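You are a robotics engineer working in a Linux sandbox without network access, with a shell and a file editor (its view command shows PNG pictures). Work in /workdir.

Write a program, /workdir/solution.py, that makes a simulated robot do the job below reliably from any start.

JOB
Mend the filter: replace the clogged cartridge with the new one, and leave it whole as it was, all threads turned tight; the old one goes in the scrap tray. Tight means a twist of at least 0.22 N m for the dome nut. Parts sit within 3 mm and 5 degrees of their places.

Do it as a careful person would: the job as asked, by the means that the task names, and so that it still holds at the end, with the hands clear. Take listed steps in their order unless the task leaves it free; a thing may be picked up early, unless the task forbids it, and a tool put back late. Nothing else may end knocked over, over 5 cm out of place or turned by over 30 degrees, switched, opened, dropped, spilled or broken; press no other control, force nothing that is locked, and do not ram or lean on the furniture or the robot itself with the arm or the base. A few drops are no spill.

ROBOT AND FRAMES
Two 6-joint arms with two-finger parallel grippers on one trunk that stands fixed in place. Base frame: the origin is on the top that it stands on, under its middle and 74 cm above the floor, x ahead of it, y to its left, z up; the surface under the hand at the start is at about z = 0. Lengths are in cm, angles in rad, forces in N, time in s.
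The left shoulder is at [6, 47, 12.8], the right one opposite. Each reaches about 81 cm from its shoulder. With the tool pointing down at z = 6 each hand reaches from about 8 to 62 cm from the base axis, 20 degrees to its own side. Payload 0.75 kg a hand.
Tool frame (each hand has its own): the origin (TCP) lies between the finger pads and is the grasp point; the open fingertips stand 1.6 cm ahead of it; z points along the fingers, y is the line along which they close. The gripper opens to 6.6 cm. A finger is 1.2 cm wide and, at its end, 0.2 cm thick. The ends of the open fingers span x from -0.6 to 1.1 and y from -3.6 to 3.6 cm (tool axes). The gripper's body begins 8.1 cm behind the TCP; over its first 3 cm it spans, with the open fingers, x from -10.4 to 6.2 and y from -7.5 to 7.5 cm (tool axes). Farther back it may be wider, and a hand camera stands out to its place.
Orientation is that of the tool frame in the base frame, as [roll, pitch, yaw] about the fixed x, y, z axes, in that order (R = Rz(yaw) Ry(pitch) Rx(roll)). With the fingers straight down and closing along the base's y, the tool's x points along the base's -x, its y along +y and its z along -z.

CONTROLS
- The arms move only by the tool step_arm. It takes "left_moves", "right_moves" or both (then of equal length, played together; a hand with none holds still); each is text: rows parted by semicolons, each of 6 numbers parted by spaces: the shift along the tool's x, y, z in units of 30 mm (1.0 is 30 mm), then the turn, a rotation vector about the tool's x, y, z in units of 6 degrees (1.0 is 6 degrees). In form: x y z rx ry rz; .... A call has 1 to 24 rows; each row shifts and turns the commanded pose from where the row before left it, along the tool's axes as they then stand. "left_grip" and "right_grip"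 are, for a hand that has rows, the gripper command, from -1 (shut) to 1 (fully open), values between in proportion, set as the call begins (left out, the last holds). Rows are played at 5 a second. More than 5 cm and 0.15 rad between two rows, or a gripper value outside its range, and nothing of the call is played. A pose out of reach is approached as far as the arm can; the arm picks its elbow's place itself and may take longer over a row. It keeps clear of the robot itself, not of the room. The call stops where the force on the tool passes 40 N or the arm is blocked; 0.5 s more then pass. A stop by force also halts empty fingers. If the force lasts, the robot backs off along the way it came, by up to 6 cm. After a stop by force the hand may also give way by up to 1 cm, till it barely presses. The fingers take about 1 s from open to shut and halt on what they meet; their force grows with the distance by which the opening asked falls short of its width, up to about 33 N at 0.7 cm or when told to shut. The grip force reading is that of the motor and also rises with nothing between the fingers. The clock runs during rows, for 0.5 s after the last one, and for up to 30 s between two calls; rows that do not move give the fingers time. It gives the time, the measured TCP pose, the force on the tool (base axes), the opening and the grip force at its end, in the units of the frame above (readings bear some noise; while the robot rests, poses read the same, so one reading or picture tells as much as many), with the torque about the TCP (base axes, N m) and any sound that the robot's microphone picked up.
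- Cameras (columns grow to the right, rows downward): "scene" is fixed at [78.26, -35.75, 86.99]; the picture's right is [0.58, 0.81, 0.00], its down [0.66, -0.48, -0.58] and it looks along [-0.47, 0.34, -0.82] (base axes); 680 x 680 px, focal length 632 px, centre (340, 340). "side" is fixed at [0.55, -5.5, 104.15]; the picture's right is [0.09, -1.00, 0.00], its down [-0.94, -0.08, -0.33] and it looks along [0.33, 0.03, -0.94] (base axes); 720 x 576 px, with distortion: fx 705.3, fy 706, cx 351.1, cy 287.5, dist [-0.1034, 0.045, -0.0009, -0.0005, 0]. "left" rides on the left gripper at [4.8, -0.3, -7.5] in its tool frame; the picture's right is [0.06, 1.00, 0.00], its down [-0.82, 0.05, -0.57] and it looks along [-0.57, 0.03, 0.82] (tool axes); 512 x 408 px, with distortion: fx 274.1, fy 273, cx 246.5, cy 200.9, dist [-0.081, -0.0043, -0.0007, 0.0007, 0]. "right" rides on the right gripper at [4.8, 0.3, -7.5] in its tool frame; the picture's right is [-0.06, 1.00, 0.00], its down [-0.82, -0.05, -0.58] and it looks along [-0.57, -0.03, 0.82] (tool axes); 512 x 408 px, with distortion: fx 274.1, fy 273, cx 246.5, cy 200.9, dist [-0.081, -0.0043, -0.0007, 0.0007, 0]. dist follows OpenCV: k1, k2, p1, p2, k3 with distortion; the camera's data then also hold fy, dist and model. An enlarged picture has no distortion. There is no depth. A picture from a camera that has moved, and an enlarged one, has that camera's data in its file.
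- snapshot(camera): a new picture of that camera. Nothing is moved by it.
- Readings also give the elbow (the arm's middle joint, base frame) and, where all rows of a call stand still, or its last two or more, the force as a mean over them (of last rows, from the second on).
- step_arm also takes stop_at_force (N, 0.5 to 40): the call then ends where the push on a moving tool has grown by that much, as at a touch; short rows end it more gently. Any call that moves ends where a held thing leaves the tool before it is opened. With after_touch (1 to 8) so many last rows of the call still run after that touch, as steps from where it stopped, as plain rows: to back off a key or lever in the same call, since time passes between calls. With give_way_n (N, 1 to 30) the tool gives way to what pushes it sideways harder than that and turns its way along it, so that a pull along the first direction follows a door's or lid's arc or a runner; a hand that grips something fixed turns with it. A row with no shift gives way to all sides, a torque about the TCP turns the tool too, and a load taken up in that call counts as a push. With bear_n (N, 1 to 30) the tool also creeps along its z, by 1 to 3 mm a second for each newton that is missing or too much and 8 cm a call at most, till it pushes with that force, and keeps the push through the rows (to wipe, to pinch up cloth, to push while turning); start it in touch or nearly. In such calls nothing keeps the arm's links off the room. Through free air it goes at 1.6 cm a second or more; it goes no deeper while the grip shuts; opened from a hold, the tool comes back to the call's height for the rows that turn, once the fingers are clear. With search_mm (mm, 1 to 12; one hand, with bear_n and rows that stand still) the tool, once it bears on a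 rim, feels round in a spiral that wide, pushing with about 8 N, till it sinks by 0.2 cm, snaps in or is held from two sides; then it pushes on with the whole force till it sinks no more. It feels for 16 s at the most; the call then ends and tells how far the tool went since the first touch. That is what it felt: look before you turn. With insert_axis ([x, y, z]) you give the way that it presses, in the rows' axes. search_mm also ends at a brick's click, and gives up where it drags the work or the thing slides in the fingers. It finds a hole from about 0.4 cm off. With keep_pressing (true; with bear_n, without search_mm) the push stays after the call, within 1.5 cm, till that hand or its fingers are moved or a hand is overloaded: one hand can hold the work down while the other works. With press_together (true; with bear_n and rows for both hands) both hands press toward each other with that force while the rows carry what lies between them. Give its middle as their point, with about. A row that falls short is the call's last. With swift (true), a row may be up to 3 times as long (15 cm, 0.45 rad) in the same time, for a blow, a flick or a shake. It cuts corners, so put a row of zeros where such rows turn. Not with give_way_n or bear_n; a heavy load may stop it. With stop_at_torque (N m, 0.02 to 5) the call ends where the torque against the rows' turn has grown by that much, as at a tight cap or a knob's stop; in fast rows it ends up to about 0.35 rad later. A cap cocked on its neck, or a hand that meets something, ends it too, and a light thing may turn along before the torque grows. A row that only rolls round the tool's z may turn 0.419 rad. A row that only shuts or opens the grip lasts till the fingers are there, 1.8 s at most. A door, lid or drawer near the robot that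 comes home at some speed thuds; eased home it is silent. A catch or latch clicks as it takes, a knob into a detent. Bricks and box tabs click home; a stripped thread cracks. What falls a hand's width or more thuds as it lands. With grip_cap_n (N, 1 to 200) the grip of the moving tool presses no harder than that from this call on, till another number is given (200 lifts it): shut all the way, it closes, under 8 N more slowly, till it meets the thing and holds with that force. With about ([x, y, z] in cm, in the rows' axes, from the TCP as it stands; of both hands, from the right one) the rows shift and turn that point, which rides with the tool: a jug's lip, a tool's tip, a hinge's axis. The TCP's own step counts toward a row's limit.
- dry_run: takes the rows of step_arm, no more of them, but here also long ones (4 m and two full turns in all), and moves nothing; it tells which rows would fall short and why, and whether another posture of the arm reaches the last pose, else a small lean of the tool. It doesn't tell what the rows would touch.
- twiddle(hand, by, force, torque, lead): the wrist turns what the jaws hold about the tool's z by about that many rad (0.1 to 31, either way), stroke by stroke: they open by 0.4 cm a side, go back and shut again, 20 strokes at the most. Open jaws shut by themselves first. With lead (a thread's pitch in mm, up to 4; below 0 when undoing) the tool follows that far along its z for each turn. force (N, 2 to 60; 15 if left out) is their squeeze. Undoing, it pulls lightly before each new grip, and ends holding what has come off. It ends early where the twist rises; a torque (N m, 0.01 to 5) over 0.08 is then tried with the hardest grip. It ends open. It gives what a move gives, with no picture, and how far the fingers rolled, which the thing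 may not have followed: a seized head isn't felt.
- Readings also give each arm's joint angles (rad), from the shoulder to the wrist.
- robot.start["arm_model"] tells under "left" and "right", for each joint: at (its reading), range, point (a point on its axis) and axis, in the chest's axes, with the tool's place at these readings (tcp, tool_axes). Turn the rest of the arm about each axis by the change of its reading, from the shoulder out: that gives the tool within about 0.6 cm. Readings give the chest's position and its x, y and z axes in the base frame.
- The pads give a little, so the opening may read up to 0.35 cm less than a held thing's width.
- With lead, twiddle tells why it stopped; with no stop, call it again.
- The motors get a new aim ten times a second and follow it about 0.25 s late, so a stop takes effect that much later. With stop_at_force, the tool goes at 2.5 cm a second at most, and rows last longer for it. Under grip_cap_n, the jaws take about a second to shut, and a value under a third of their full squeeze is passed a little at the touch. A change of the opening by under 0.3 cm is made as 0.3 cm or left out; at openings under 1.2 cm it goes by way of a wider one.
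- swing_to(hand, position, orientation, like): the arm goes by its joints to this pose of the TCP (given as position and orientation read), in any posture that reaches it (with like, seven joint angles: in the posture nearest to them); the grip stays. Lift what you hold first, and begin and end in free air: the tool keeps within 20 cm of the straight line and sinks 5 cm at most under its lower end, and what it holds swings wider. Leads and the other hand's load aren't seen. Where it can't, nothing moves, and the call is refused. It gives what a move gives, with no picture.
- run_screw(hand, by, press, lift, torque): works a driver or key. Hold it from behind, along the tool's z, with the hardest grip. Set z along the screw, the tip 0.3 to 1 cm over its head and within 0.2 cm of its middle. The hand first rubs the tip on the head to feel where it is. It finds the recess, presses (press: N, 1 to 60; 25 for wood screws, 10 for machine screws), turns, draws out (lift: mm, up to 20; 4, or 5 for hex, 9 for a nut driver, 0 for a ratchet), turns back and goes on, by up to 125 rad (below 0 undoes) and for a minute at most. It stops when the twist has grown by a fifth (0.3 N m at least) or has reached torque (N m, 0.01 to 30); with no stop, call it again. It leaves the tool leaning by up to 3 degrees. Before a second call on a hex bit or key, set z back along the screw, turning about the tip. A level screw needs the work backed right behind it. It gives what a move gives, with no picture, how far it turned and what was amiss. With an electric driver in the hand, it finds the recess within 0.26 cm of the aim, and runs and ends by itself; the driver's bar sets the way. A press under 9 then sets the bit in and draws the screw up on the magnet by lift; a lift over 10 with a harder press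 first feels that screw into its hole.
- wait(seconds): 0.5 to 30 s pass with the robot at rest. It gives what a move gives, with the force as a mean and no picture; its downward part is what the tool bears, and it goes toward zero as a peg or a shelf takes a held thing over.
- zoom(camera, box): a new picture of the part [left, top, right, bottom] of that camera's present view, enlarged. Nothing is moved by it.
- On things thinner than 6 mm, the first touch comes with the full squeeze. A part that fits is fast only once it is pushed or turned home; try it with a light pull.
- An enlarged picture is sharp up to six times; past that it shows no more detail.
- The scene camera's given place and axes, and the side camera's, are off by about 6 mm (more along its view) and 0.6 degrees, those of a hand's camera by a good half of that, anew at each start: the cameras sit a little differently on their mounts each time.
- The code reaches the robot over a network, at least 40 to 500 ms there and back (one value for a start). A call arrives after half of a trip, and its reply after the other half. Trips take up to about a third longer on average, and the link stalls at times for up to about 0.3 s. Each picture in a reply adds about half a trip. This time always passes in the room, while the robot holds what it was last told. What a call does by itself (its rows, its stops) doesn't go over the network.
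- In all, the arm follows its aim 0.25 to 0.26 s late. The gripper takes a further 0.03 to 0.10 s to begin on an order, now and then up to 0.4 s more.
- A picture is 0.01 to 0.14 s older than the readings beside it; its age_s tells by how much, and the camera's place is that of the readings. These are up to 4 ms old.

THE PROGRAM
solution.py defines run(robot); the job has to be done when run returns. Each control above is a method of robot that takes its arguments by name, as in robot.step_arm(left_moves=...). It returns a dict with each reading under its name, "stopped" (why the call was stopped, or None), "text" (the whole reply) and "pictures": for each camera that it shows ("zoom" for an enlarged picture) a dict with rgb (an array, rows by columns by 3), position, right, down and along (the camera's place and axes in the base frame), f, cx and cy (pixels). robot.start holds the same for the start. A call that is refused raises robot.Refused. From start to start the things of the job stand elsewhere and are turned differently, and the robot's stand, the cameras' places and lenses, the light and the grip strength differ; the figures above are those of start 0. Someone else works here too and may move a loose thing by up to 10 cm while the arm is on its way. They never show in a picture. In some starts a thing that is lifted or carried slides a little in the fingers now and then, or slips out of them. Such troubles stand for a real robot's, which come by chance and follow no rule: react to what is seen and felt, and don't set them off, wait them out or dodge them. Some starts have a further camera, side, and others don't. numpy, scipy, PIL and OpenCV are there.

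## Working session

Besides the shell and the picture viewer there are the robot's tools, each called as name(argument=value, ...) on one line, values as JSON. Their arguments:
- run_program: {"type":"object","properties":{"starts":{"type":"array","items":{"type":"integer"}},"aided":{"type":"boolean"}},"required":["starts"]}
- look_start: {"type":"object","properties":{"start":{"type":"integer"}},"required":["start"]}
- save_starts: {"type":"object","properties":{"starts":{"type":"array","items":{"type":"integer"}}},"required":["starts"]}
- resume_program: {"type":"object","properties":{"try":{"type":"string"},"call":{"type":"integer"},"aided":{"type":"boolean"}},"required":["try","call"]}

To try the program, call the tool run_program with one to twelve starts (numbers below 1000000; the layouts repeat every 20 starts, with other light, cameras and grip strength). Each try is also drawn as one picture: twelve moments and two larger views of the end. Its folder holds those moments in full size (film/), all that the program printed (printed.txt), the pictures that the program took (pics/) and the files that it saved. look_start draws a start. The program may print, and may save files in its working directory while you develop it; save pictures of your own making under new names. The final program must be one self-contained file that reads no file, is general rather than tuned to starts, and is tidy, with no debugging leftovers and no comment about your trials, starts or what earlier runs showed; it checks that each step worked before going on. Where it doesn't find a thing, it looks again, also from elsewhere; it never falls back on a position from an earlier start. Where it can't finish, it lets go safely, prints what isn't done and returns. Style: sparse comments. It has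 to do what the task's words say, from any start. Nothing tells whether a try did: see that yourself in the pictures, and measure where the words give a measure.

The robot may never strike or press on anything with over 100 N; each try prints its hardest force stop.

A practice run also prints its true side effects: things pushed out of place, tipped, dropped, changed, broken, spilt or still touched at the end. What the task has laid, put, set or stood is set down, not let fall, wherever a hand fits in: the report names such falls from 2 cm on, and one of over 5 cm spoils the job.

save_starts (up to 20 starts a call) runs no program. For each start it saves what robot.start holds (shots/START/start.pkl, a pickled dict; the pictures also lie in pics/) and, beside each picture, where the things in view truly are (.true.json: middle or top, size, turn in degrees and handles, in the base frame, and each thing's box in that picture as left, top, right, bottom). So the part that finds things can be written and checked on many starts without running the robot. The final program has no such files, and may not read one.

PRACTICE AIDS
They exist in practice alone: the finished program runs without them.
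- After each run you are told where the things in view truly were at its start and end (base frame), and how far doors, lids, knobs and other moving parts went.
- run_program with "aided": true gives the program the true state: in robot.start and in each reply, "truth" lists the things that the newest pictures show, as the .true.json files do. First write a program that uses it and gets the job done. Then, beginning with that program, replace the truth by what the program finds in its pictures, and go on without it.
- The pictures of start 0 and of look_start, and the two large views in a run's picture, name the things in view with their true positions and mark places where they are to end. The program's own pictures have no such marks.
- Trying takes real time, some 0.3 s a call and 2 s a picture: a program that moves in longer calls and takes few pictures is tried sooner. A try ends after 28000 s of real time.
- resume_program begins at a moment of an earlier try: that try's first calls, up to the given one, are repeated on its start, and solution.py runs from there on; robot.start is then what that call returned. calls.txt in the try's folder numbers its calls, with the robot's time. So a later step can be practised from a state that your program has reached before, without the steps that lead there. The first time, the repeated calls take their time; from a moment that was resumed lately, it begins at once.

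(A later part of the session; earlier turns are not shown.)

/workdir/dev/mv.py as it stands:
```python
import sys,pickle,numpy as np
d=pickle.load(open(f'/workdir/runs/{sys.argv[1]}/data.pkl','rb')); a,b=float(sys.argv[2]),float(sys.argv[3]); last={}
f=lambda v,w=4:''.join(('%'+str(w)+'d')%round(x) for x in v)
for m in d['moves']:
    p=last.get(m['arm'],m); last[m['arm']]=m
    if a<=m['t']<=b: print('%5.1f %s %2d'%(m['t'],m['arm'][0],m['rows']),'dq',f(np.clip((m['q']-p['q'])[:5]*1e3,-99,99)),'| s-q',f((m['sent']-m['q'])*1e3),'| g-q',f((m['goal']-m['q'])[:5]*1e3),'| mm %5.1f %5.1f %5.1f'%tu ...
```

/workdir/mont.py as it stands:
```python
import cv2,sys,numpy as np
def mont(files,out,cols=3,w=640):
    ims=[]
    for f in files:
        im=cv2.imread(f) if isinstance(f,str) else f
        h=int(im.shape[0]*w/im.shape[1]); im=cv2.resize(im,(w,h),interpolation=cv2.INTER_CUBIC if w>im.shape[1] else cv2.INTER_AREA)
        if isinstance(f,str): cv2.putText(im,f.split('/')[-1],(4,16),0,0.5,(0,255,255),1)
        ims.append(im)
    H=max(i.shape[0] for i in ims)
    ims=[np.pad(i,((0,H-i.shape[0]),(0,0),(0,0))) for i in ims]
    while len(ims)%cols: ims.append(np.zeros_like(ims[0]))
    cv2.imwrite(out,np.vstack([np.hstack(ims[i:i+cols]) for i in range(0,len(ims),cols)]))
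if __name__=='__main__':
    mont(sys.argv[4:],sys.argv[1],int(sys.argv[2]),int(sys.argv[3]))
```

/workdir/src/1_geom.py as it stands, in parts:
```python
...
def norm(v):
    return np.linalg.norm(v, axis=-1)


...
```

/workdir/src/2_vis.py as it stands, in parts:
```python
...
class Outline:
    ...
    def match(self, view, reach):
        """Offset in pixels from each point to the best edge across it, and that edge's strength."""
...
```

```bash
cd /workdir; awk '/STEP park dome t/{f=1} f' runs/023_start41/printed.txt | cut -c1-190 | head -40; python3 dev/mv.py 023_start41 205 245 | head -30
```

```text
STEP park dome t 208.3 call 88
CHECKPOINT park_dome call 88 t 208.3
  t216 v25 f19 right filter head ok 0.99/228 jump [-0.05 -0.01 -0.02] at [31.74 -1.84  7.95] tilt 0.1 true [31.5, -1.8, 8.0] 0 -94.0 
  settle right [31.28 -2.24 24.39] calls 0 err [-0.12 -0.09 -0.36] deg [ 0.2 -1.   0.3] F [-2. -6. -6.]
  settle right [31.28 -2.24 17.39] calls 1 err [ 0.04  0.06 -0.13] deg [-0.1 -0.2  0.1] F [-1. -2. -2.]
  t220 v26 f20 right filter head ok 0.96/198 jump [-0.03 -0.02 -0.01] at [31.73 -1.85  7.95] tilt 0.1 true [31.5, -1.8, 8.0] 0 -94.0 
  settle right [31.27 -2.25 17.39] calls 0 err [-0.05  0.02 -0.13] deg [ 0.1 -0.3  0.3] F [-1. -2. -2.]
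  settle right [31.27 -2.25 13.39] calls 1 err [-0.03  0.06 -0.06] deg [ 0.1 -0.3  0.1] F [2. 4. 1.]
  t224 v27 f21 right filter head ok 0.95/161 jump [-0.01  0.01  0.01] at [31.72 -1.86  7.95] tilt 0.1 true [31.5, -1.8, 8.0] 0 -94.0 
  settle right [31.26 -2.25 13.39] calls 1 err [-0.02  0.03 -0.08] deg [ 0.1 -0.3  0. ] F [ 1. -0. -1.]
  t238 v28 f22 right dome ok 0.73/185 jump [ 0.3   0.31 -1.05] at [31.81 -1.85 20.87] tilt 1.9 true [31.7, -1.7, 19.8] 1 -99.0 [-4.11  0.27  9.58]
  STOPPED stopped in row 6 (right hand): the held thing left the tool; the commanded pose is now the measured one | t: 244.3 left_position: [29.59, 36.88, 35.27] left_orientation: [-3.114, -
Setback: the right arm was stopped: stopped in row 6 (right hand): the held thing left the tool; the commanded pose is now the measured one.
  t252 v30 f23 side dome NO 0.65/15 jump [-0.  0.  0.] at [ 40.   -12.75   5.35] tilt 0.0 true [31.0, -4.0, 16.7] 32 -147.0 
  t252 v31 f24 side dome NO 0.26/24 jump [-0.  0.  0.] at [67.75 14.    5.35] tilt 0.0 true [31.0, -4.0, 16.7] 32 -147.0 
  t252 v33 f25 scene dome NO 0.38/16 jump [-0. -0. -0.] at [ 32.75 -14.5    5.35] tilt 0.0 true [31.0, -4.0, 16.7] 32 -147.0 
  t252 v34 f26 scene dome NO 0.26/23 jump [-0. -0. -0.] at [69.75  5.25  5.35] tilt 0.0 true [31.0, -4.0, 16.7] 32 -147.0 
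  t252 v35 f27 scene dome NO 0.18/16 jump [-0. -0. -0.] at [60.25 13.5   5.35] tilt 0.0 true [31.0, -4.0, 16.7] 32 -147.0 
  t252 v37 f28 left dome NO 0.00/0 jump [-0.  0.  0.] at [ 33.25 -19.25   5.35] tilt 0.0 true [31.0, -4.0, 16.7] 32 -147.0 
  t262 v39 f29 left dome NO 0.00/0 jump [ 0.  0. -0.] at [ 37.   -15.     5.35] tilt 0.0 true [31.0, -4.0, 16.7] 32 -147.0 
  t266 v41 f30 left dome NO 0.00/0 jump [-0. -0. -0.] at [ 40.75 -13.75   5.35] tilt 0.0 true [31.0, -4.0, 16.7] 32 -147.0 
  t266 v42 f31 left dome NO 0.67/12 jump [-0. -0.  0.] at [ 38.25 -11.25   5.35] tilt 0.0 true [31.0, -4.0, 16.7] 32 -147.0 
  t274 v44 f32 right dome NO 0.00/0 jump [ 0. -0. -0.] at [34.25 12.5   5.35] tilt 0.0 true [31.0, -4.0, 16.7] 32 -147.0 
  t274 v45 f33 right dome NO 0.73/11 jump [ 0. -0. -0.] at [33.25  8.    5.35] tilt 0.0 true [31.0, -4.0, 16.7] 32 -147.0 
  t278 v47 f34 right dome NO 0.00/0 jump [ 0.  0. -0.] at [37.25  9.5   5.35] tilt 0.0 true [31.0, -4.0, 16.7] 32 -147.0 
  t282 v49 f35 right dome NO 0.00/0 jump [ 0.  0. -0.] at [40.5   8.25  5.35] tilt 0.0 true [31.0, -4.0, 16.7] 32 -147.0 
  t290 v51 f36 left dome NO 0.28/23 jump [-0.  0.  0.] at [69.75 23.5   5.35] tilt 0.0 true [31.0, -4.0, 16.7] 32 -147.0 
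  t294 v53 f37 left dome NO 0.00/0 jump [0. 0. 0.] at [ 34.   -11.     5.35] tilt 0.0 true [31.0, -4.0, 16.7] 32 -147.0 
  t298 v55 f38 left dome NO 0.00/0 jump [-0.  0. -0.] at [37.25 -6.75  5.35] tilt 0.0 true [31.0, -4.0, 16.7] 32 -147.0 
  t298 v56 f39 left dome NO 0.00/0 jump [0. 0. 0.] at [39.5  -8.5   5.35] tilt 0.0 true [31.0, -4.0, 16.7] 32 -147.0 
  t311 v59 f40 right dome NO 0.00/0 jump [ 0.  0. -0.] at [33.75  4.75  5.35] tilt 0.0 true [31.0, -4.0, 16.7] 32 -147.0 
  t311 v60 f41 right dome NO 0.00/0 jump [-0.  0. -0.] at [33.5   1.    5.35] tilt 0.0 true [31.0, -4.0, 16.7] 32 -147.0 
  t315 v62 f42 right dome NO 0.00/0 jump [-0.  0. -0.] at [39.    2.25  5.35] tilt 0.0 true [31.0, -4.0, 16.7] 32 -147.0 
Setback: the dome is nowhere to be seen.
  t323 v64 f43 side dome NO 0.65/15 jump [-0.  0.  0.] at [ 40.   -12.75   5.35] tilt 0.0 true [31.0, -4.0, 16.7] 32 -147.0 
  t323 v65 f44 side dome NO 0.26/24 jump [-0.  0.  0.] at [67.75 14.    5.35] tilt 0.0 true [31.0, -4.0, 16.7] 32 -147.0 
  t323 v67 f45 scene dome NO 0.38/16 jump [-0. -0. -0.] at [ 32.75 -14.5    5.35] tilt 0.0 true [31.0, -4.0, 16.7] 32 -147.0 
  t323 v68 f46 scene dome NO 0.27/24 jump [-0. -0. -0.] at [69.75  5.25  5.35] tilt 0.0 true [31.0, -4.0, 16.7] 32 -147.0 
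  t323 v69 f47 scene dome NO 0.18/16 jump [-0. -0. -0.] at [60.25 13.5   5.35] tilt 0.0 true [31.0, -4.0, 16.7] 32 -147.0 
  t332 v71 f48 left dome NO 0.00/0 jump [-0. -0.  0.] at [ 34.25 -17.5    5.35] tilt 0.0 true [31.0, -4.0, 16.7] 32 -147.0 
207.1 r  8 dq    0 -61 -38   0  99 | s-q    0 -22  -9   1   1   6 | g-q    0  -2  -4   1   1 | mm  -0.2  -1.2  -2.0 | F    0   2  -2 Mz  0.08 op 4.80
208.3 r  1 dq    0   0   0   2   0 | s-q    0 -22  -9  -1   1   7 | g-q    0  -2  -4  -1   1 | mm  -0.3  -1.1  -1.8 | F    0   0  -2 Mz  0.04 op 6.60
212.2 r 10 dq   -2 -99 -99  -2  99 | s-q    2 -20 -15   1   3   7 | g-q    2   0 -10   1   3 | mm  -0.1  -1.7  -2.7 | F   -1  -4  -4 Mz  0.03 op 6.60
215.5 r 12 dq  -99  99 -99 -99 -99 | s-q    2 -22 -11  -7  -1   8 | g-q    2  -2  -6  -7  -1 | mm  -1.0  -0.3  -4.3 | F   -2  -6  -6 Mz  0.11 op 6.60
219.6 r  8 dq    4  18  99 -40 -99 | s-q    1 -24  -2  -3  -2   2 | g-q    1  -4   3  -3  -2 | mm   0.7   0.5  -1.2 | F   -1  -2  -2 Mz  0.06 op 6.60
224.5 r 13 dq    0  33  89 -23 -99 | s-q    1 -24   0  -9  -4   8 | g-q    1  -4   5  -9  -4 | mm  -0.2   0.6  -0.6 | F    2   4   1 Mz  0.00 op 6.60
227.5 r  3 dq    0   0   1   0   0 | s-q    1 -24  -1  -9  -3   7 | g-q    1  -4   4  -9  -3 | mm  -0.2   0.3  -0.8 | F    1   0  -1 Mz -0.01 op 6.60
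229.3 r  1 dq    0   0   0   0  -3 | s-q    1 -24  -1  -9   0   8 | g-q    1  -4   4  -9   0 | mm   0.2   0.7  -0.6 | F    1   1   0 Mz -0.01 op 5.52
237.3 r 31 dq    1 -49 -99  61  99 | s-q    0 -22 -17  -4   2   4 | g-q    0  -2 -12  -4   2 | mm  -0.8  -0.9  -6.0 | F   -2  -6  -7 Mz  0.04 op 5.40
238.4 r  1 dq    0   0  -2   0   0 | s-q    0 -22 -15  -4   2   4 | g-q    0  -2 -10  -4   2 | mm  -0.7  -0.8  -5.7 | F   -2  -6  -7 Mz  0.05 op 5.40
241.8 r  3 dq    0   0 -49   4  46 | s-q    0 -17 -11  -5  -5   4 | g-q    0   3  -6  -5  -5 | mm  -1.3  -1.6  -1.1 | F   -4  -9  -8 Mz  0.05 op 5.40
244.3 r 17 dq   72 -99  99  14 -81 | s-q    0 -20  -5   0   0   0 | g-q    0   0   0   0   0 | mm   0.1   0.2   0.2 | F    0  -2   0 Mz  0.06 op 0.00
```

```bash
cd /workdir && for s in 62 64 66 68 69 71 73 75 76 78 79; do echo == $s; grep -E "ANCHOR|FIRM|Setback|SOUND|lower" runs/023_start$s/printed.txt | grep -vE "lower (new|pres|dome nut).* fits 2 |lower dome \(14.7.* fits 2 |lower dome \(5.3.* fits 4 " | cut -c1-130; done
```

```text
== 62
Setback: the pressure disc is not where it was thought to be.
  FIRM 0.42 0.43 by 0.248 lag 0.012 3.19
== 64
   lower new cartridge (5.8, 5.5, 4.55) fits 4 [-0.01  0.09  4.82] [ 1.6 -3.1  0.8]
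   lower dome (5.3, 4.8, 3.6) fits 3 [-0.08  0.13  3.97] [ 0.1  0.2 -1.3]
   lower dome nut (16.6, 15.950000000000001, 14.899999999999999) fits 8 [ 0.03  0.16 15.37] [-4.   6.  -1.6]
  FIRM 0.42 0.43 by 0.211 lag 0.001 3.2
== 66
  FIRM 0.42 0.44 by 0.410 lag 0.015 3.2
== 68
   lower pressure disc (13.8, 13.5, 12.55) fits 4 [ 0.03  0.06 12.88] [3.  6.7 3.8]
   lower dome (5.3, 4.8, 3.6) fits 8 [0.03 0.09 4.02] [-0.4 -4.1 -1.9]
  FIRM 0.42 0.45 by 0.377 lag -0.003 3.19
== 69
  FIRM 0.42 0.42 by 0.286 lag -0.002 3.18
== 71
   lower dome (5.3, 4.8, 3.6) fits 3 [0.12 0.11 3.97] [0.1 3.5 2. ]
Setback: the dome nut is not where it was thought to be.
  FIRM 0.42 0.44 by 0.333 lag -0.004 3.19
== 73
   lower dome nut (16.6, 15.950000000000001, 14.899999999999999) fits 4 [-0.07  0.17 15.35] [ 4.  -9.8  7.5]
  FIRM 0.42 0.43 by 0.194 lag -0.001 3.18
== 75
Setback: the pressure disc is not where it was thought to be.
  FIRM 0.42 0.43 by 0.468 lag 0.014 3.19
== 76
Setback: the pressure disc does not go down the rod.
   lower dome nut (16.6, 15.950000000000001, 14.899999999999999) fits 6 [ 0.04 -0.05 15.36] [0.8 2.4 2.9]
  FIRM 0.42 0.44 by 0.112 lag 0.016 3.29
== 78
   lower dome (14.7, 14, 12.9) fits 12 [ 0.16 -0.08 13.4 ] [-1.9 -5.  -1.1]
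   lower dome (5.3, 4.8, 3.6) fits 8 [0.12 0.03 4.04] [ 1.2 -0.7 -0.9]
   lower dome nut (16.6, 15.950000000000001, 14.899999999999999) fits 4 [ 0.15 -0.03 15.42] [5.3 7.5 3.8]
  FIRM 0.42 0.45 by 0.295 lag 0.006 3.19
== 79
   lower dome (14.7, 14, 12.9) fits 4 [ 0.02  0.03 13.13] [3.1 4.1 1.3]
   lower dome (5.3, 4.8, 3.6) fits 8 [-0.02  0.19  4.17] [2.  3.7 1.5]
  FIRM 0.42 0.44 by 0.408 lag -0.002 3.2
```

```bash
cd /workdir; cat > dev/slides.py <<'EOF'
import sys,re,numpy as np
for run in sys.argv[1:]:
    last={}; out=[]
    for l in open(f'/workdir/runs/{run}/printed.txt'):
        if l.startswith('STEP'): last={}; step=' '.join(l.split()[1:3])
        m=re.match(r'\s+t(\d+) v\d+ f(\d+) (left|right) (.*?) (ok|NO) (\S+) jump \[(.*?)\] at \[(.*?)\].*\[([^\[\]]*)\]\s*$',l)
        if m and m[4] not in('filter head','scrap tray') and ',' not in m[9]:
            loc=np.array(m[9].split(),float); j=np.array(m[7].split(),float)
            if np.linalg.norm(j)>0.3 or m[5]=='NO': out.append(f'   t{m[1]} f{m[2]} {step}: {m[4]} {m[5]} {m[6]} {j}')
    print(run); print('\n'.join(out[:12]))
EOF
python3 dev/slides.py $(cd runs; ls -d 023* 020* 021_start4[357] 021_start54) | grep -v '^$'; python3 dev/show.py s41 3 600 023_start41 f21 f22 v29 v32 v36 v46
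```

```text
020_start20
020_start30
021_start43
   t563 f73 fit dome: dome NO 0.76/19 [-0. -0.  0.]
   t673 f92 fit dome: dome nut NO 0.54/78 [ 0. -0. -0.]
021_start45
   t477 f76 fit dome: dome NO 0.92/22 [ 0.  0. -0.]
   t486 f80 fit dome: dome NO 1.00/25 [-0. -0. -0.]
   t495 f84 fit dome: dome NO 0.96/23 [-0. -0. -0.]
021_start47
   t513 f73 fit dome: dome NO 1.00/25 [-0.  0. -0.]
   t630 f96 fit dome: dome nut NO 0.56/83 [0. 0. 0.]
021_start54
   t492 f79 fit dome: dome NO 0.82/18 [ 0. -0. -0.]
   t502 f83 fit dome: dome NO 1.00/20 [-0. -0.  0.]
   t515 f87 fit dome: dome NO 1.00/22 [-0.  0. -0.]
023_start41
   t238 f22 park dome: dome ok 0.73/185 [ 0.3   0.31 -1.05]
023_start62
023_start64
   t554 f82 fit pressure: pressure disc NO 0.67/69 [-0. -0.  0.]
   t728 f115 fit dome: dome nut NO 0.65/93 [ 0. -0. -0.]
023_start66
   t160 f17 park dome: dome nut ok 0.88/94 [0.39 0.32 0.13]
   t603 f95 fit dome: dome nut NO 0.58/82 [-0. -0. -0.]
023_start68
023_start69
023_start71
   t682 f111 fit dome: dome nut NO 0.61/87 [ 0. -0. -0.]
023_start73
023_start75
   t614 f98 fit dome: dome nut NO 0.59/87 [-0. -0.  0.]
023_start76
   t500 f67 fit pressure: pressure disc NO 0.37/45 [ 0. -0.  0.]
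   t500 f68 fit pressure: pressure disc ok 1.00/108 [ 0.27  0.2  -0.53]
023_start78
   t671 f88 fit dome: dome ok 0.88/61 [ 0.12 -0.27  0.18]
   t691 f89 fit dome: dome ok 0.88/205 [-0.05  0.26 -0.18]
023_start79
   t266 f29 park pressure: pressure disc ok 1.00/104 [0.11 0.28 0.07]
   t534 f81 fit dome: dome ok 1.00/73 [ 0.14 -0.33  0.24]
   t542 f82 fit dome: dome ok 0.89/197 [-0.1   0.32 -0.27]
   t628 f101 fit dome: dome nut NO 0.53/75 [-0.  0. -0.]
```

View /workdir/my/s41.png

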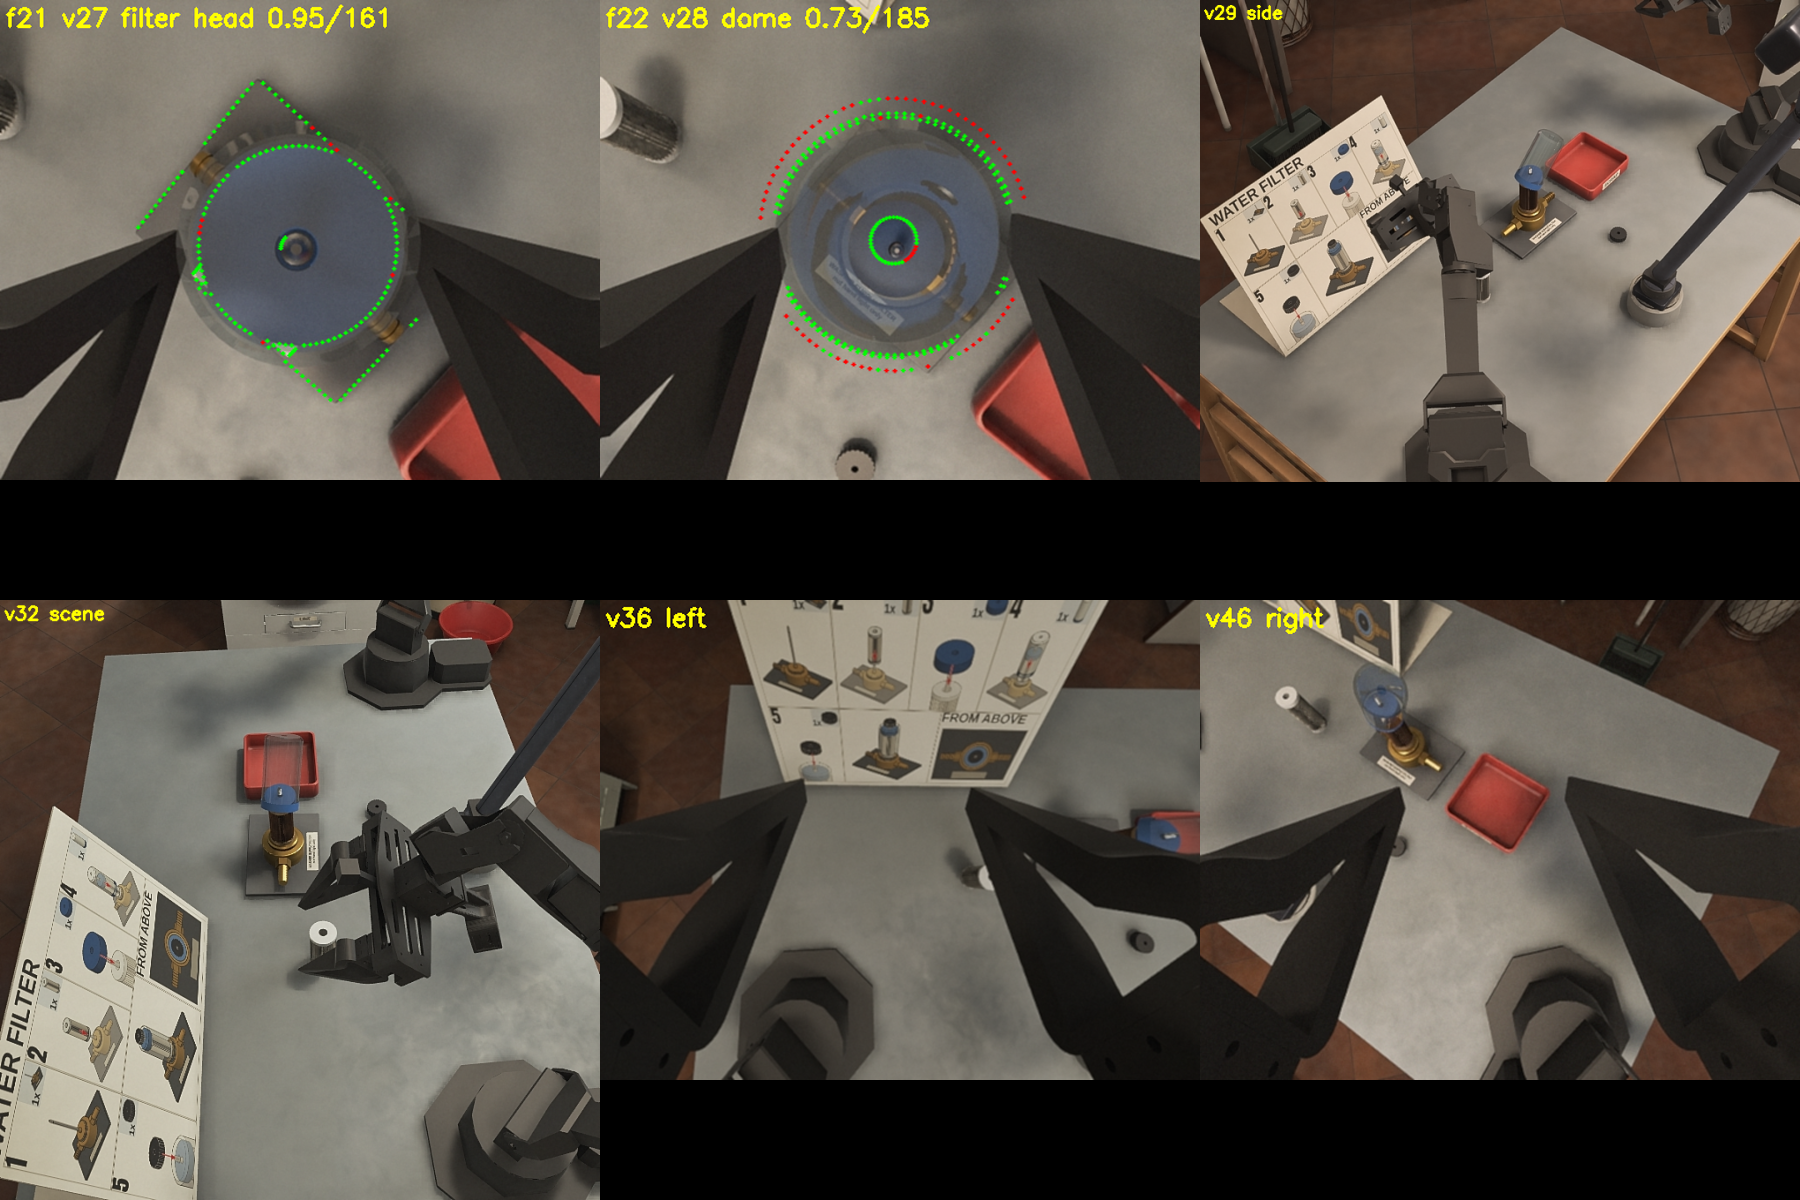

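```bash
cd /workdir && awk '/STEP fit pressure/{f=1} /STEP fit dome t/{f=0} f' runs/023_start76/printed.txt | cut -c1-180 | sed -n '9,26p;36,60p'; python3 dev/show.py s76 4 450 023_start76 f65 f66 f68 f69 f70 f71 f72 f73
```

```text
  t436 v60 f55 right pressure disc ok 0.99/147 jump [ 0.01 -0.03 -0.05] at [19.01  4.05  0.6 ] tilt 0.0 true [19.2, 4.2, 0.6] 0 -83.0 
  settle right [18.67  3.55  1.74] calls 0 err [-0.    0.03  0.01] deg [ 0.3 -0.2 -0.1] F [0. 1. 0.]
  t441 v61 f56 right pressure disc ok 0.90/112 jump [ 0.02 -0.01 -0.02] at [18.84  3.84  1.94] tilt 0.8 true [19.0, 3.9, 2.0] 1 -83.0 [-0.31  0.    1.84]
  t447 v62 f57 right pressure disc ok 0.99/119 jump [ 0. -0. -0.] at [30.44 -4.2  18.76] tilt 0.4 true [30.6, -4.3, 18.7] 0 -102.0 [-0.31 -0.    1.84]
  t447 v63 f58 right filter head ok 0.99/338 jump [ 0.05  0.01 -0.03] at [36.88  0.41  7.95] tilt 0.1 true [37.1, 0.3, 8.0] 0 -102.0 
  t452 v64 f59 right pressure disc ok 1.00/126 jump [ 0. -0.  0.] at [36.8   0.53 17.25] tilt 0.4 true [37.0, 0.4, 17.2] 1 -102.0 [-0.32 -0.    1.84]
  t452 v65 f60 right filter head ok 0.93/88 jump [ 0.01  0.02 -0.02] at [36.88  0.41  7.94] tilt 0.1 true [37.1, 0.3, 8.0] 0 -102.0 
  settle right [36.4   0.07 18.44] calls 5 err [ 0.04  0.06 -0.14] deg [-0.  -0.  -0.2] F [ 2.  3. -0.]
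  t467 v66 f61 right pressure disc ok 1.00/118 jump [-0.  0.  0.] at [36.82  0.42 17.35] tilt 0.4 true [37.1, 0.3, 17.3] 1 -102.0 [-0.32 -0.    1.84]
  t467 v67 f62 right filter head ok 0.95/87 jump [-0.02 -0.01 -0.01] at [36.88  0.41  7.94] tilt 0.1 true [37.1, 0.3, 8.0] 0 -102.0 
  settle right [36.35  0.11 18.53] calls 0 err [ 0.03 -0.02  0.01] deg [-0.2 -0.4 -0.1] F [-5. -9. -4.]
  t475 v68 f63 right pressure disc ok 0.65/74 jump [-0.08 -0.06 -0.16] at [36.78  0.3  17.06] tilt 1.7 true [37.0, 0.2, 17.3] 17 -102.0 [-0.5  -0.01  1.92]
  t475 v69 f64 right filter head ok 0.95/89 jump [ 0.02 -0.03 -0.02] at [36.88  0.41  7.94] tilt 0.1 true [37.1, 0.3, 8.0] 0 -102.0 
  settle right [36.47  0.02 18.42] calls 5 err [-0.04  0.05  0.13] deg [ 0.2  0.3 -0.1] F [2. 4. 0.]
  t489 v70 f65 right pressure disc ok 1.00/118 jump [0.15 0.11 0.15] at [36.81  0.54 17.45] tilt 13.2 true [37.0, 0.4, 17.5] 15 -102.0 [-0.5  -0.01  1.67]
  t489 v71 f66 right filter head ok 0.99/75 jump [-0.01  0.02 -0.  ] at [36.88  0.41  7.94] tilt 0.1 true [37.1, 0.3, 8.0] 0 -102.0 
  settle right [36.33  0.07 18.44] calls 2 err [ 0.01 -0.   -0.17] deg [-0.1 -0.  -0.2] F [3. 6. 0.]
  t500 v72 f67 right pressure disc NO 0.37/45 jump [ 0. -0.  0.] at [36.82  0.49 17.07] tilt 0.5 true [37.3, 0.6, 16.8] 28 -118.0 [-0.5  -0.01  1.67]
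Setback: the pressure disc does not go down the rod.
  t541 v78 f74 right pressure disc ok 1.00/109 jump [-0. -0.  0.] at [30.44 -4.13 19.19] tilt 0.5 true [30.7, -4.2, 19.2] 1 -120.0 [-0.63 -0.    1.79]
  t541 v79 f75 right filter head ok 1.00/81 jump [ 0.05 -0.01  0.03] at [36.9   0.41  7.94] tilt 0.1 true [37.1, 0.3, 8.0] 0 -102.0 
  t546 v80 f76 right pressure disc ok 1.00/114 jump [ 0.  0. -0.] at [36.8   0.63 17.53] tilt 0.4 true [37.1, 0.6, 17.6] 0 -120.0 [-0.63 -0.    1.79]
  t546 v81 f77 right filter head ok 0.98/303 jump [-0.02 -0.01 -0.05] at [36.9   0.41  7.94] tilt 0.1 true [37.1, 0.3, 8.0] 0 -102.0 
  settle right [35.71 -0.47 18.18] calls 2 err [ 0.03  0.06 -0.04] deg [ 0.2 -0.1 -0. ] F [2. 4. 0.]
   lower pressure disc (16.5, 14.7, 13.6) fits 2 [ 0.01 -0.08 13.51] [ 0.1  1.2 -0.5]
  t555 v82 f78 right pressure disc ok 1.00/96 jump [ 0.  0. -0.] at [36.84  0.48 14.16] tilt 0.1 true [37.1, 0.4, 14.2] 0 -120.0 [-0.63 -0.    1.8 ]
  t555 v83 f79 right filter head ok 0.94/239 jump [ 0.   -0.01 -0.04] at [36.9   0.41  7.94] tilt 0.1 true [37.1, 0.3, 8.0] 0 -102.0 
  settle right [35.71 -0.48 15.  ] calls 1 err [ 0.05  0.02 -0.13] deg [ 0.1 -0.  -0.1] F [2. 3. 0.]
   lower pressure disc (13.8, 13.5, 12.55) fits 2 [ 0.06  0.05 12.89] [-2.  -1.4  2.2]
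  t564 v84 f80 right filter head ok 0.96/371 jump [-0.01  0.   -0.03] at [36.9   0.41  7.94] tilt 0.1 true [37.1, 0.3, 8.0] 0 -102.0 
  t564 v85 f81 right pressure disc ok 0.91/119 jump [-0.03  0.04  0.04] at [36.86  0.46 13.44] tilt 0.2 true [37.1, 0.4, 13.4] 0 -121.0 [-0.03 -0.04 12.84]
  t568 v86 f82 left filter head ok 0.89/352 jump [ 0.01 -0.13  0.  ] at [36.89  0.41  7.94] tilt 0.1 true [37.1, 0.3, 8.0] 0 -102.0 
  t568 v86 f83 left pressure disc ok 0.79/95 jump [ 0.02  0.05 -0.04] at [36.88  0.49 13.38] tilt 0.4 true [37.1, 0.4, 13.4] 0 -121.0 [-0.07 -0.01 12.79]
DONE fit pressure disc local [-0.07 -0.01 12.79] true rel [0.  0.1 5.4]
```

View /workdir/my/s76.png

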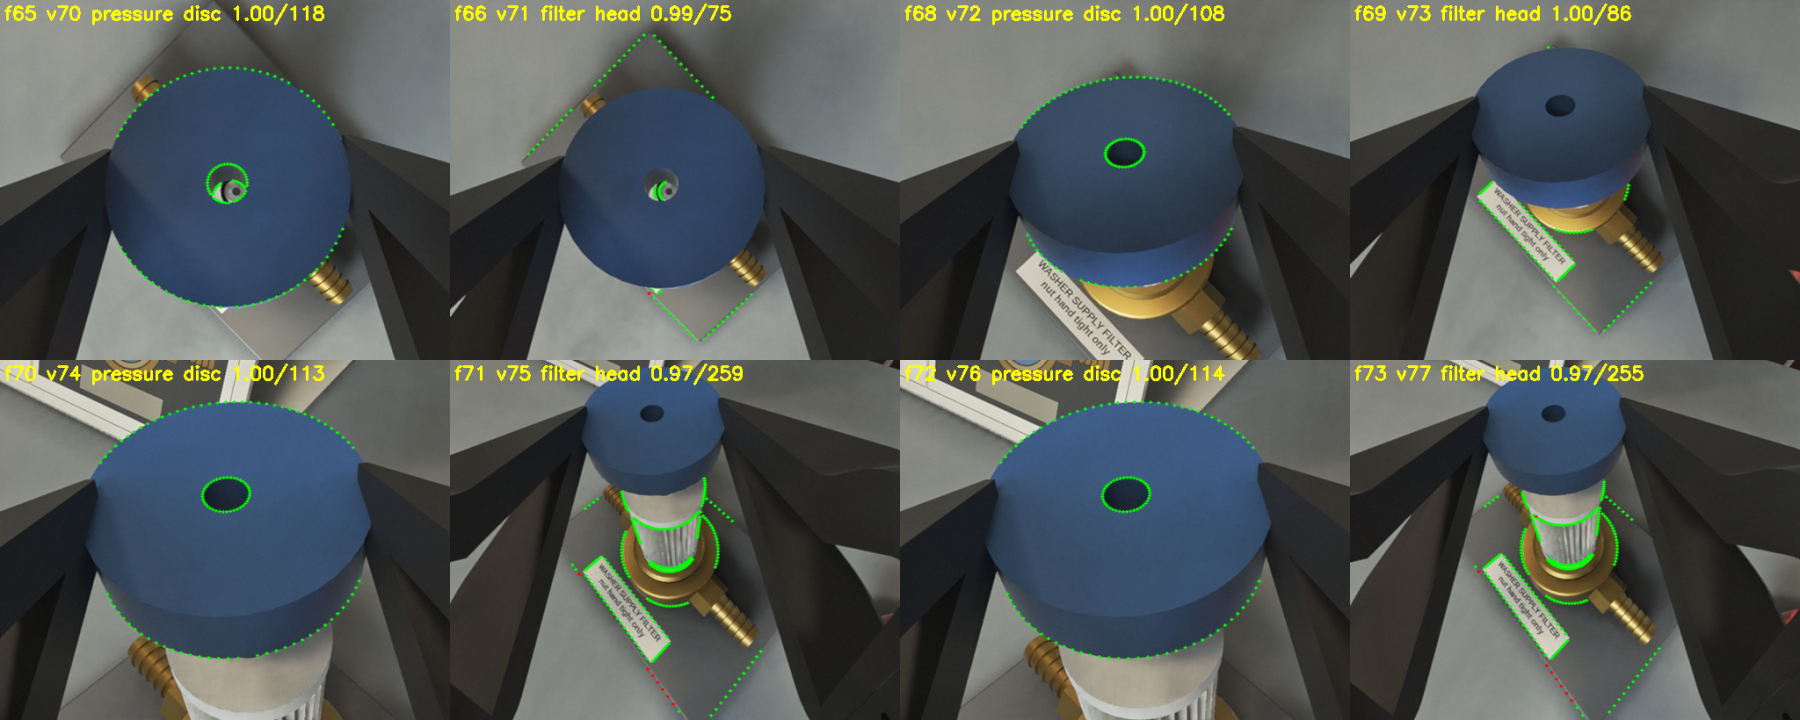

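```bash
cd /workdir && python3 dev/mv.py 023_start76 452 500; for s in 64 68 73 78 79; do echo == $s; python3 dev/mv.py 023_start$s 350 800 | awk '{split($0,a,"mm"); split(a[2],b," "); if (b[3]>7.5) print}'; done
```

```text
452.3 r  5 dq    0   0  48  -5 -48 | s-q    0 -26  -1   1  -7   2 | g-q    0  -6   4   1  -7 | mm  -0.2   0.2  -2.4 | F   -3  -4  -2 Mz -0.01 op 4.58
454.9 r  3 dq    0   0   4   3  -9 | s-q    0 -24   0  -3  -4   6 | g-q    0  -4   5  -3  -4 | mm  -0.3   0.8  -1.0 | F   -3  -4  -1 Mz  0.02 op 4.58
456.1 r  3 dq   -1   0   0   2  -7 | s-q    1 -27   3  -6   1   9 | g-q    1  -4   5  -5   3 | mm   0.7   1.3  -0.6 | F    2   5   2 Mz -0.06 op 4.58
457.4 r  3 dq    0   0   3  -7   3 | s-q    2 -29   2  -2   0   6 | g-q    1  -4   2   2   0 | mm   1.2  -0.2  -1.4 | F    4   9   4 Mz -0.08 op 4.58
458.7 r  3 dq    0   0   0   5   6 | s-q    2 -31   3  -6  -6   6 | g-q    1  -4   2  -3  -6 | mm  -0.0  -0.5  -1.9 | F   -3  -5  -3 Mz  0.05 op 4.58
460.1 r  3 dq    1  -2   0  -3  -7 | s-q    2 -31   3  -5  -2  11 | g-q    0  -2   2   0   1 | mm   0.4   0.5  -1.4 | F    2   3   0 Mz  0.03 op 4.58
463.9 r 16 dq    2   0  74 -21 -84 | s-q    0 -18  12   3 -11   7 | g-q   -2  11  11   8  -8 | mm   0.5   0.7   9.7 | F    2   3   7 Mz -0.05 op 4.58
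466.8 r 11 dq   -2  -1 -77  19  94 | s-q    2 -29   1  -1  -7   7 | g-q    0  -2   1   3  -5 | mm  -0.0  -0.4  -0.8 | F   -5  -9  -4 Mz  0.03 op 4.58
472.0 r 16 dq   -1  -2  82 -18 -99 | s-q    4 -14   8   2  -5   5 | g-q    3  12   9   5  -3 | mm   2.5  -0.0  10.8 | F    2   3  12 Mz -0.02 op 4.58
474.8 r 11 dq    0   0 -75  21  96 | s-q    2 -26  -4  -4  -4   7 | g-q    1  -2  -2  -1  -3 | mm   0.3  -1.3  -1.8 | F   -4  -8  -5 Mz  0.07 op 4.58
477.6 r  3 dq    5   0  23 -21 -35 | s-q    1 -37   3  -7  -3  14 | g-q    0 -13   6  -5  -2 | mm   0.3   1.2  -4.7 | F    4   5  -1 Mz  0.02 op 4.58
478.8 r  3 dq    0  -9   1  -5   0 | s-q    2 -34   4  -5  -4  11 | g-q    0  -4   5   0  -2 | mm   1.0   0.3  -0.8 | F    5  11   3 Mz -0.05 op 4.58
480.1 r  3 dq    2  -7  11  -2   2 | s-q    0 -29  -4  -2  -8   6 | g-q   -2   3  -6   2  -4 | mm  -0.8  -1.5  -1.1 | F   -1  -4  -4 Mz  0.06 op 4.58
481.4 r  3 dq    0   0  -2   2  -7 | s-q    0 -28  -4  -3  -4   9 | g-q   -2   3  -4   0   3 | mm  -1.0  -0.3  -0.3 | F   -3  -6  -5 Mz  0.04 op 4.58
482.6 r  3 dq    0   0  -3   2   0 | s-q   -1 -27  -4  -6  -3  10 | g-q   -2   3  -1  -2   3 | mm  -0.4   0.5   1.4 | F    2   4   0 Mz -0.06 op 4.58
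486.3 r 15 dq    0   5  69 -21 -84 | s-q   -1 -18   3   0  -5   7 | g-q   -2  12   6   4   0 | mm   0.5   1.1   8.3 | F    0   2   6 Mz -0.04 op 4.58
489.1 r 11 dq    1   2 -82  19  94 | s-q    0 -30  -6  -3   0   9 | g-q   -1  -1  -3   1   5 | mm  -0.5   0.6  -1.3 | F    1   2  -1 Mz -0.04 op 4.58
492.1 r  4 dq   35 -99  99 -99 -99 | s-q    3 -28  -4  -7   1   8 | g-q    2  -1  -1  -4   4 | mm   0.1  -0.0  -2.2 | F    1   2  -3 Mz  0.12 op 4.58
493.3 r  3 dq    2   0   0 -10   4 | s-q    1 -26  -6   0   0   2 | g-q    0  -1  -1   6   0 | mm   0.1  -0.0  -1.6 | F    3   6   0 Mz -0.10 op 4.58
497.2 r 16 dq   -2   9  51 -66 -77 | s-q    4  -5  10   4  -6  16 | g-q    2  20  15   9  -6 | mm   3.1   1.1  17.7 | F   -2  -1   8 Mz -0.06 op 4.58
== 64
390.8 l  8 dq    5   0  12  -2 -19 | s-q   -2 -17  -5   8  -5 -12 | g-q   -3  11   7   7  -8 | mm   1.4   0.2   7.9 | F   -1   1   2 Mz  0.03 op 3.59
684.6 l 10 dq    0 -40  93  -3 -77 | s-q    0  -7 -20   0  12  -1 | g-q    1  14  12   0  -3 | mm  -0.4  -0.9  11.0 | F    9 -14  13 Mz -0.02 op 3.22
703.1 l 11 dq    0 -63  99   0 -99 | s-q    0  10 -28   1  21  -2 | g-q    1  29 -15   0  20 | mm   0.4  -0.3  11.2 | F    8 -12  16 Mz -0.01 op 3.22
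== 68
631.7 r 11 dq   -2   2  38 -16 -53 | s-q    7 -11  -1   1  -4 -16 | g-q    1  15   5   1  -3 | mm   0.8   0.3   9.2 | F   -1  -1   7 Mz -0.12 op 5.44
== 73
623.5 l 10 dq    2 -11  49   0 -54 | s-q    0 -21   5   1  -7  -5 | g-q   -1   7  13   0 -12 | mm   0.1   0.1   7.6 | F    3  -9   7 Mz -0.01 op 3.26
== 78
590.1 r 10 dq    0 -23  68  -7 -61 | s-q    0 -17  -4   1  -1   3 | g-q   -1  18   0   6  -2 | mm  -0.6  -1.9   9.1 | F    2   5   4 Mz -0.03 op 5.52
608.8 r 13 dq    2 -24  93 -12 -86 | s-q   -2 -18  -3   1   0   3 | g-q   -3  14   6   5   2 | mm  -0.1   0.4  10.5 | F    4   6   6 Mz -0.04 op 5.52
620.1 r 13 dq    0 -21  89  -9 -89 | s-q   -4 -15  -3   3   3   4 | g-q   -2  13   5   5   5 | mm   0.0   0.6  10.0 | F    0   4   5 Mz -0.08 op 5.52
631.5 r 13 dq    2 -19  82  -9 -82 | s-q   -3 -15   7   4  -4   7 | g-q   -2  10  12   4  -3 | mm   0.1  -0.0  10.0 | F    3   2   7 Mz  0.01 op 5.52
646.6 r 10 dq    0 -23  66 -12 -64 | s-q   -2 -11  -4   3   2   4 | g-q    0  20  -4   5   5 | mm  -0.3  -1.4   9.9 | F    0   0   4 Mz  0.14 op 5.52
688.5 r 10 dq    0  -1  23 -17 -38 | s-q   13 -10   5   8 -11  -4 | g-q    1  17  15   6 -15 | mm   2.4  -0.1  13.8 | F    0  -2  11 Mz -0.11 op 5.52
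765.0 r 10 dq    0 -26  77   0 -49 | s-q   -3 -32  23   3 -17   0 | g-q    0   5  26   0 -20 | mm  -0.5  -0.9   9.4 | F  -11 -17  -7 Mz  0.06 op 3.19
== 79
513.8 r 10 dq    0 -12  49 -10 -61 | s-q   -1 -26   0  -1   8   2 | g-q   -1   4  21   2  -1 | mm   1.5   2.0  10.5 | F    6  12  10 Mz -0.01 op 5.46
539.5 r 12 dq    0  -4  34 -19 -49 | s-q    1 -10   8   0 -11  -9 | g-q    1  16  17   1 -15 | mm   2.3   0.6  14.6 | F   -2  -3  12 Mz -0.09 op 5.46
```

```bash
cd /workdir && awk '/DONE fit pressure/{f=1} /STEP fit dome nut/{f=0} f' runs/023_start78/printed.txt | cut -c1-185 | sed -n '1p;12,52p'; python3 dev/show.py s78 4 480 023_start78 f73 f74 f76 f78 f80 f82 f83 f84
```

```text
DONE fit pressure disc local [-0.02 -0.03 12.76] true rel [-0.1  0.   5.4]
  t564 v74 f70 right dome ok 0.97/253 jump [-0.01  0.12  0.05] at [ 16.88 -19.95   7.32] tilt 0.3 true [17.1, -20.2, 7.4] 0 -87.0 [-3.78  0.02  8.76]
  t571 v75 f71 right dome ok 0.93/227 jump [ 0.   -0.    0.01] at [29.12 -4.95 23.33] tilt 0.9 true [29.4, -5.2, 23.4] 1 -98.0 [-3.77  0.02  8.76]
  t571 v76 f72 right filter head ok 0.76/294 jump [-0.03  0.03 -0.04] at [35.74 -0.04  7.94] tilt 0.1 true [36.1, -0.3, 8.0] 0 -97.0 
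  t579 v77 f73 right dome ok 0.88/209 jump [ 0.  0. -0.] at [35.56  0.2  19.76] tilt 0.8 true [35.9, -0.1, 19.9] 1 -98.0 [-3.77  0.03  8.75]
  t579 v78 f74 right filter head ok 0.72/148 jump [-0.04  0.05  0.  ] at [35.74 -0.04  7.94] tilt 0.1 true [36.1, -0.3, 8.0] 0 -97.0 
  settle right [35.21 -0.46 24.2 ] calls 4 err [ 0.01 -0.05 -0.07] deg [-0.2 -0.1  0. ] F [ 6. 12.  4.]
  t593 v79 f75 right dome ok 0.89/219 jump [0. 0. 0.] at [35.4  -0.23 20.82] tilt 0.2 true [35.7, -0.5, 20.9] 0 -97.0 [-3.78  0.03  8.75]
  t593 v80 f76 right filter head ok 0.76/152 jump [-0.05 -0.06 -0.01] at [35.74 -0.04  7.94] tilt 0.1 true [36.1, -0.3, 8.0] 0 -97.0 
  settle right [35.15 -0.41 24.8 ] calls 7 err [-0.06  0.06  0.07] deg [0.1 0.  0. ] F [ 6. 11.  3.]
  t611 v81 f77 right dome ok 0.92/220 jump [0. 0. 0.] at [35.45 -0.03 20.61] tilt 0.3 true [35.7, -0.3, 20.7] 0 -98.0 [-3.78  0.03  8.75]
  t611 v82 f78 right filter head ok 0.72/151 jump [-0.01 -0.04 -0.  ] at [35.74 -0.04  7.94] tilt 0.1 true [36.1, -0.3, 8.0] 0 -97.0 
  settle right [35.21 -0.56 24.79] calls 2 err [-0.07  0.    0.02] deg [-0.1 -0.  -0. ] F [-2. -5. -5.]
  t623 v83 f79 right dome ok 0.92/226 jump [ 0.02  0.02 -0.  ] at [35.5  -0.1  20.59] tilt 0.7 true [35.8, -0.4, 20.7] 0 -98.0 [-3.86  0.03  8.71]
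  t623 v84 f80 right filter head ok 0.76/154 jump [-0.01  0.    0.  ] at [35.74 -0.04  7.94] tilt 0.1 true [36.1, -0.3, 8.0] 0 -97.0 
  settle right [35.26 -0.38 24.76] calls 2 err [ 0.04 -0.05  0.05] deg [-0.1 -0.1  0. ] F [ 1. -0. -1.]
  t634 v85 f81 right dome ok 0.93/225 jump [ 0.    0.01 -0.  ] at [35.39 -0.12 20.01] tilt 0.8 true [35.7, -0.5, 20.1] 1 -98.0 [-3.9   0.03  8.69]
  t634 v86 f82 right filter head ok 0.66/138 jump [-0.03 -0.02  0.  ] at [35.73 -0.05  7.94] tilt 0.1 true [36.1, -0.3, 8.0] 0 -97.0 
  settle right [35.05 -0.5  24.2 ] calls 5 err [-0.06 -0.02 -0.06] deg [ 0.1 -0.2 -0.1] F [ 4. 11.  4.]
  t649 v87 f83 right dome ok 0.91/222 jump [0. 0. 0.] at [35.4  -0.19 20.31] tilt 0.4 true [35.7, -0.5, 20.4] 0 -97.0 [-3.91  0.04  8.69]
  t649 v88 f84 right filter head ok 0.70/150 jump [-0.01  0.01 -0.01] at [35.73 -0.04  7.94] tilt 0.1 true [36.1, -0.3, 8.0] 0 -97.0 
  settle right [35.32 -0.56 24.49] calls 3 err [ 0.04  0.04 -0.05] deg [ 0.1  0.2 -0.2] F [4. 7. 5.]
   lower dome (14.7, 14, 12.9) fits 12 [ 0.16 -0.08 13.4 ] [-1.9 -5.  -1.1]
  settle right [35.2  -0.48 16.19] calls 1 err [ 0.03  0.12 -0.15] deg [0.2 0.1 0.1] F [2. 4. 0.]
  t665 v89 f85 right dome ok 0.92/210 jump [0. 0. 0.] at [35.54  0.01 10.53] tilt 0.3 true [35.8, -0.4, 10.6] 1 -98.0 [-3.91  0.04  8.68]
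  t665 v90 f86 right filter head ok 0.88/175 jump [-0.02  0.03 -0.01] at [35.73 -0.04  7.94] tilt 0.1 true [36.1, -0.3, 8.0] 0 -97.0 
  t671 v91 f87 left filter head ok 0.73/290 jump [ 0.02 -0.11  0.04] at [35.74 -0.05  7.94] tilt 0.1 true [36.1, -0.3, 8.0] 0 -97.0 
  t671 v91 f88 left dome ok 0.88/61 jump [ 0.12 -0.27  0.18] at [35.53 -0.18 10.77] tilt 3.3 true [35.8, -0.4, 10.6] 1 -98.0 [-4.05 -0.25  8.37]
  settle right [35.17 -0.27 14.7 ] calls 9 err [ 0.07 -0.09 -0.02] deg [-0.2 -0.1  0. ] F [ 2. -2. -2.]
  t691 v92 f89 right dome ok 0.88/205 jump [-0.05  0.26 -0.18] at [35.58  0.03 11.02] tilt 2.6 true [35.9, -0.3, 11.1] 3 -97.0 [-4.16 -0.05  8.5 ]
  t691 v93 f90 right filter head ok 0.86/174 jump [0.01 0.06 0.04] at [35.74 -0.04  7.94] tilt 0.1 true [36.1, -0.3, 8.0] 0 -97.0 
  t691 v94 f91 left filter head ok 0.81/287 jump [ 0.01 -0.    0.01] at [35.74 -0.04  7.94] tilt 0.1 true [36.1, -0.3, 8.0] 0 -97.0 
  t691 v94 f92 left dome ok 0.87/53 jump [-0.    0.    0.01] at [35.59 -0.01 11.02] tilt 2.5 true [35.9, -0.3, 11.2] 3 -97.0 [-4.14 -0.04  8.51]
  settle right [35.15 -0.43 15.12] calls 3 err [-0.05  0.01 -0.08] deg [ 0.1 -0.  -0.1] F [5. 9. 1.]
   lower dome (5.3, 4.8, 3.6) fits 8 [0.12 0.03 4.04] [ 1.2 -0.7 -0.9]
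  t708 v95 f93 right filter head ok 0.88/215 jump [-0.02  0.   -0.01] at [35.74 -0.04  7.94] tilt 0.1 true [36.1, -0.3, 8.0] 0 -97.0 
  t708 v96 f94 right dome ok 0.93/271 jump [-0.03  0.01 -0.11] at [35.72 -0.03  9.24] tilt 0.2 true [36.0, -0.3, 9.4] 0 -97.0 [-0.   -0.02  3.9 ]
  t708 v97 f95 left filter head ok 0.85/377 jump [-0.06  0.07 -0.02] at [35.69  0.02  7.94] tilt 0.2 true [36.1, -0.3, 8.0] 0 -97.0 
  t708 v97 f96 left dome ok 0.71/37 jump [-0.   -0.    0.05] at [35.69 -0.05  9.29] tilt 1.1 true [36.0, -0.3, 9.4] 0 -97.0 [0.14 0.04 3.96]
DONE fit dome local [0.14 0.04 3.96] true rel [-0.1  0.   1.4]
```

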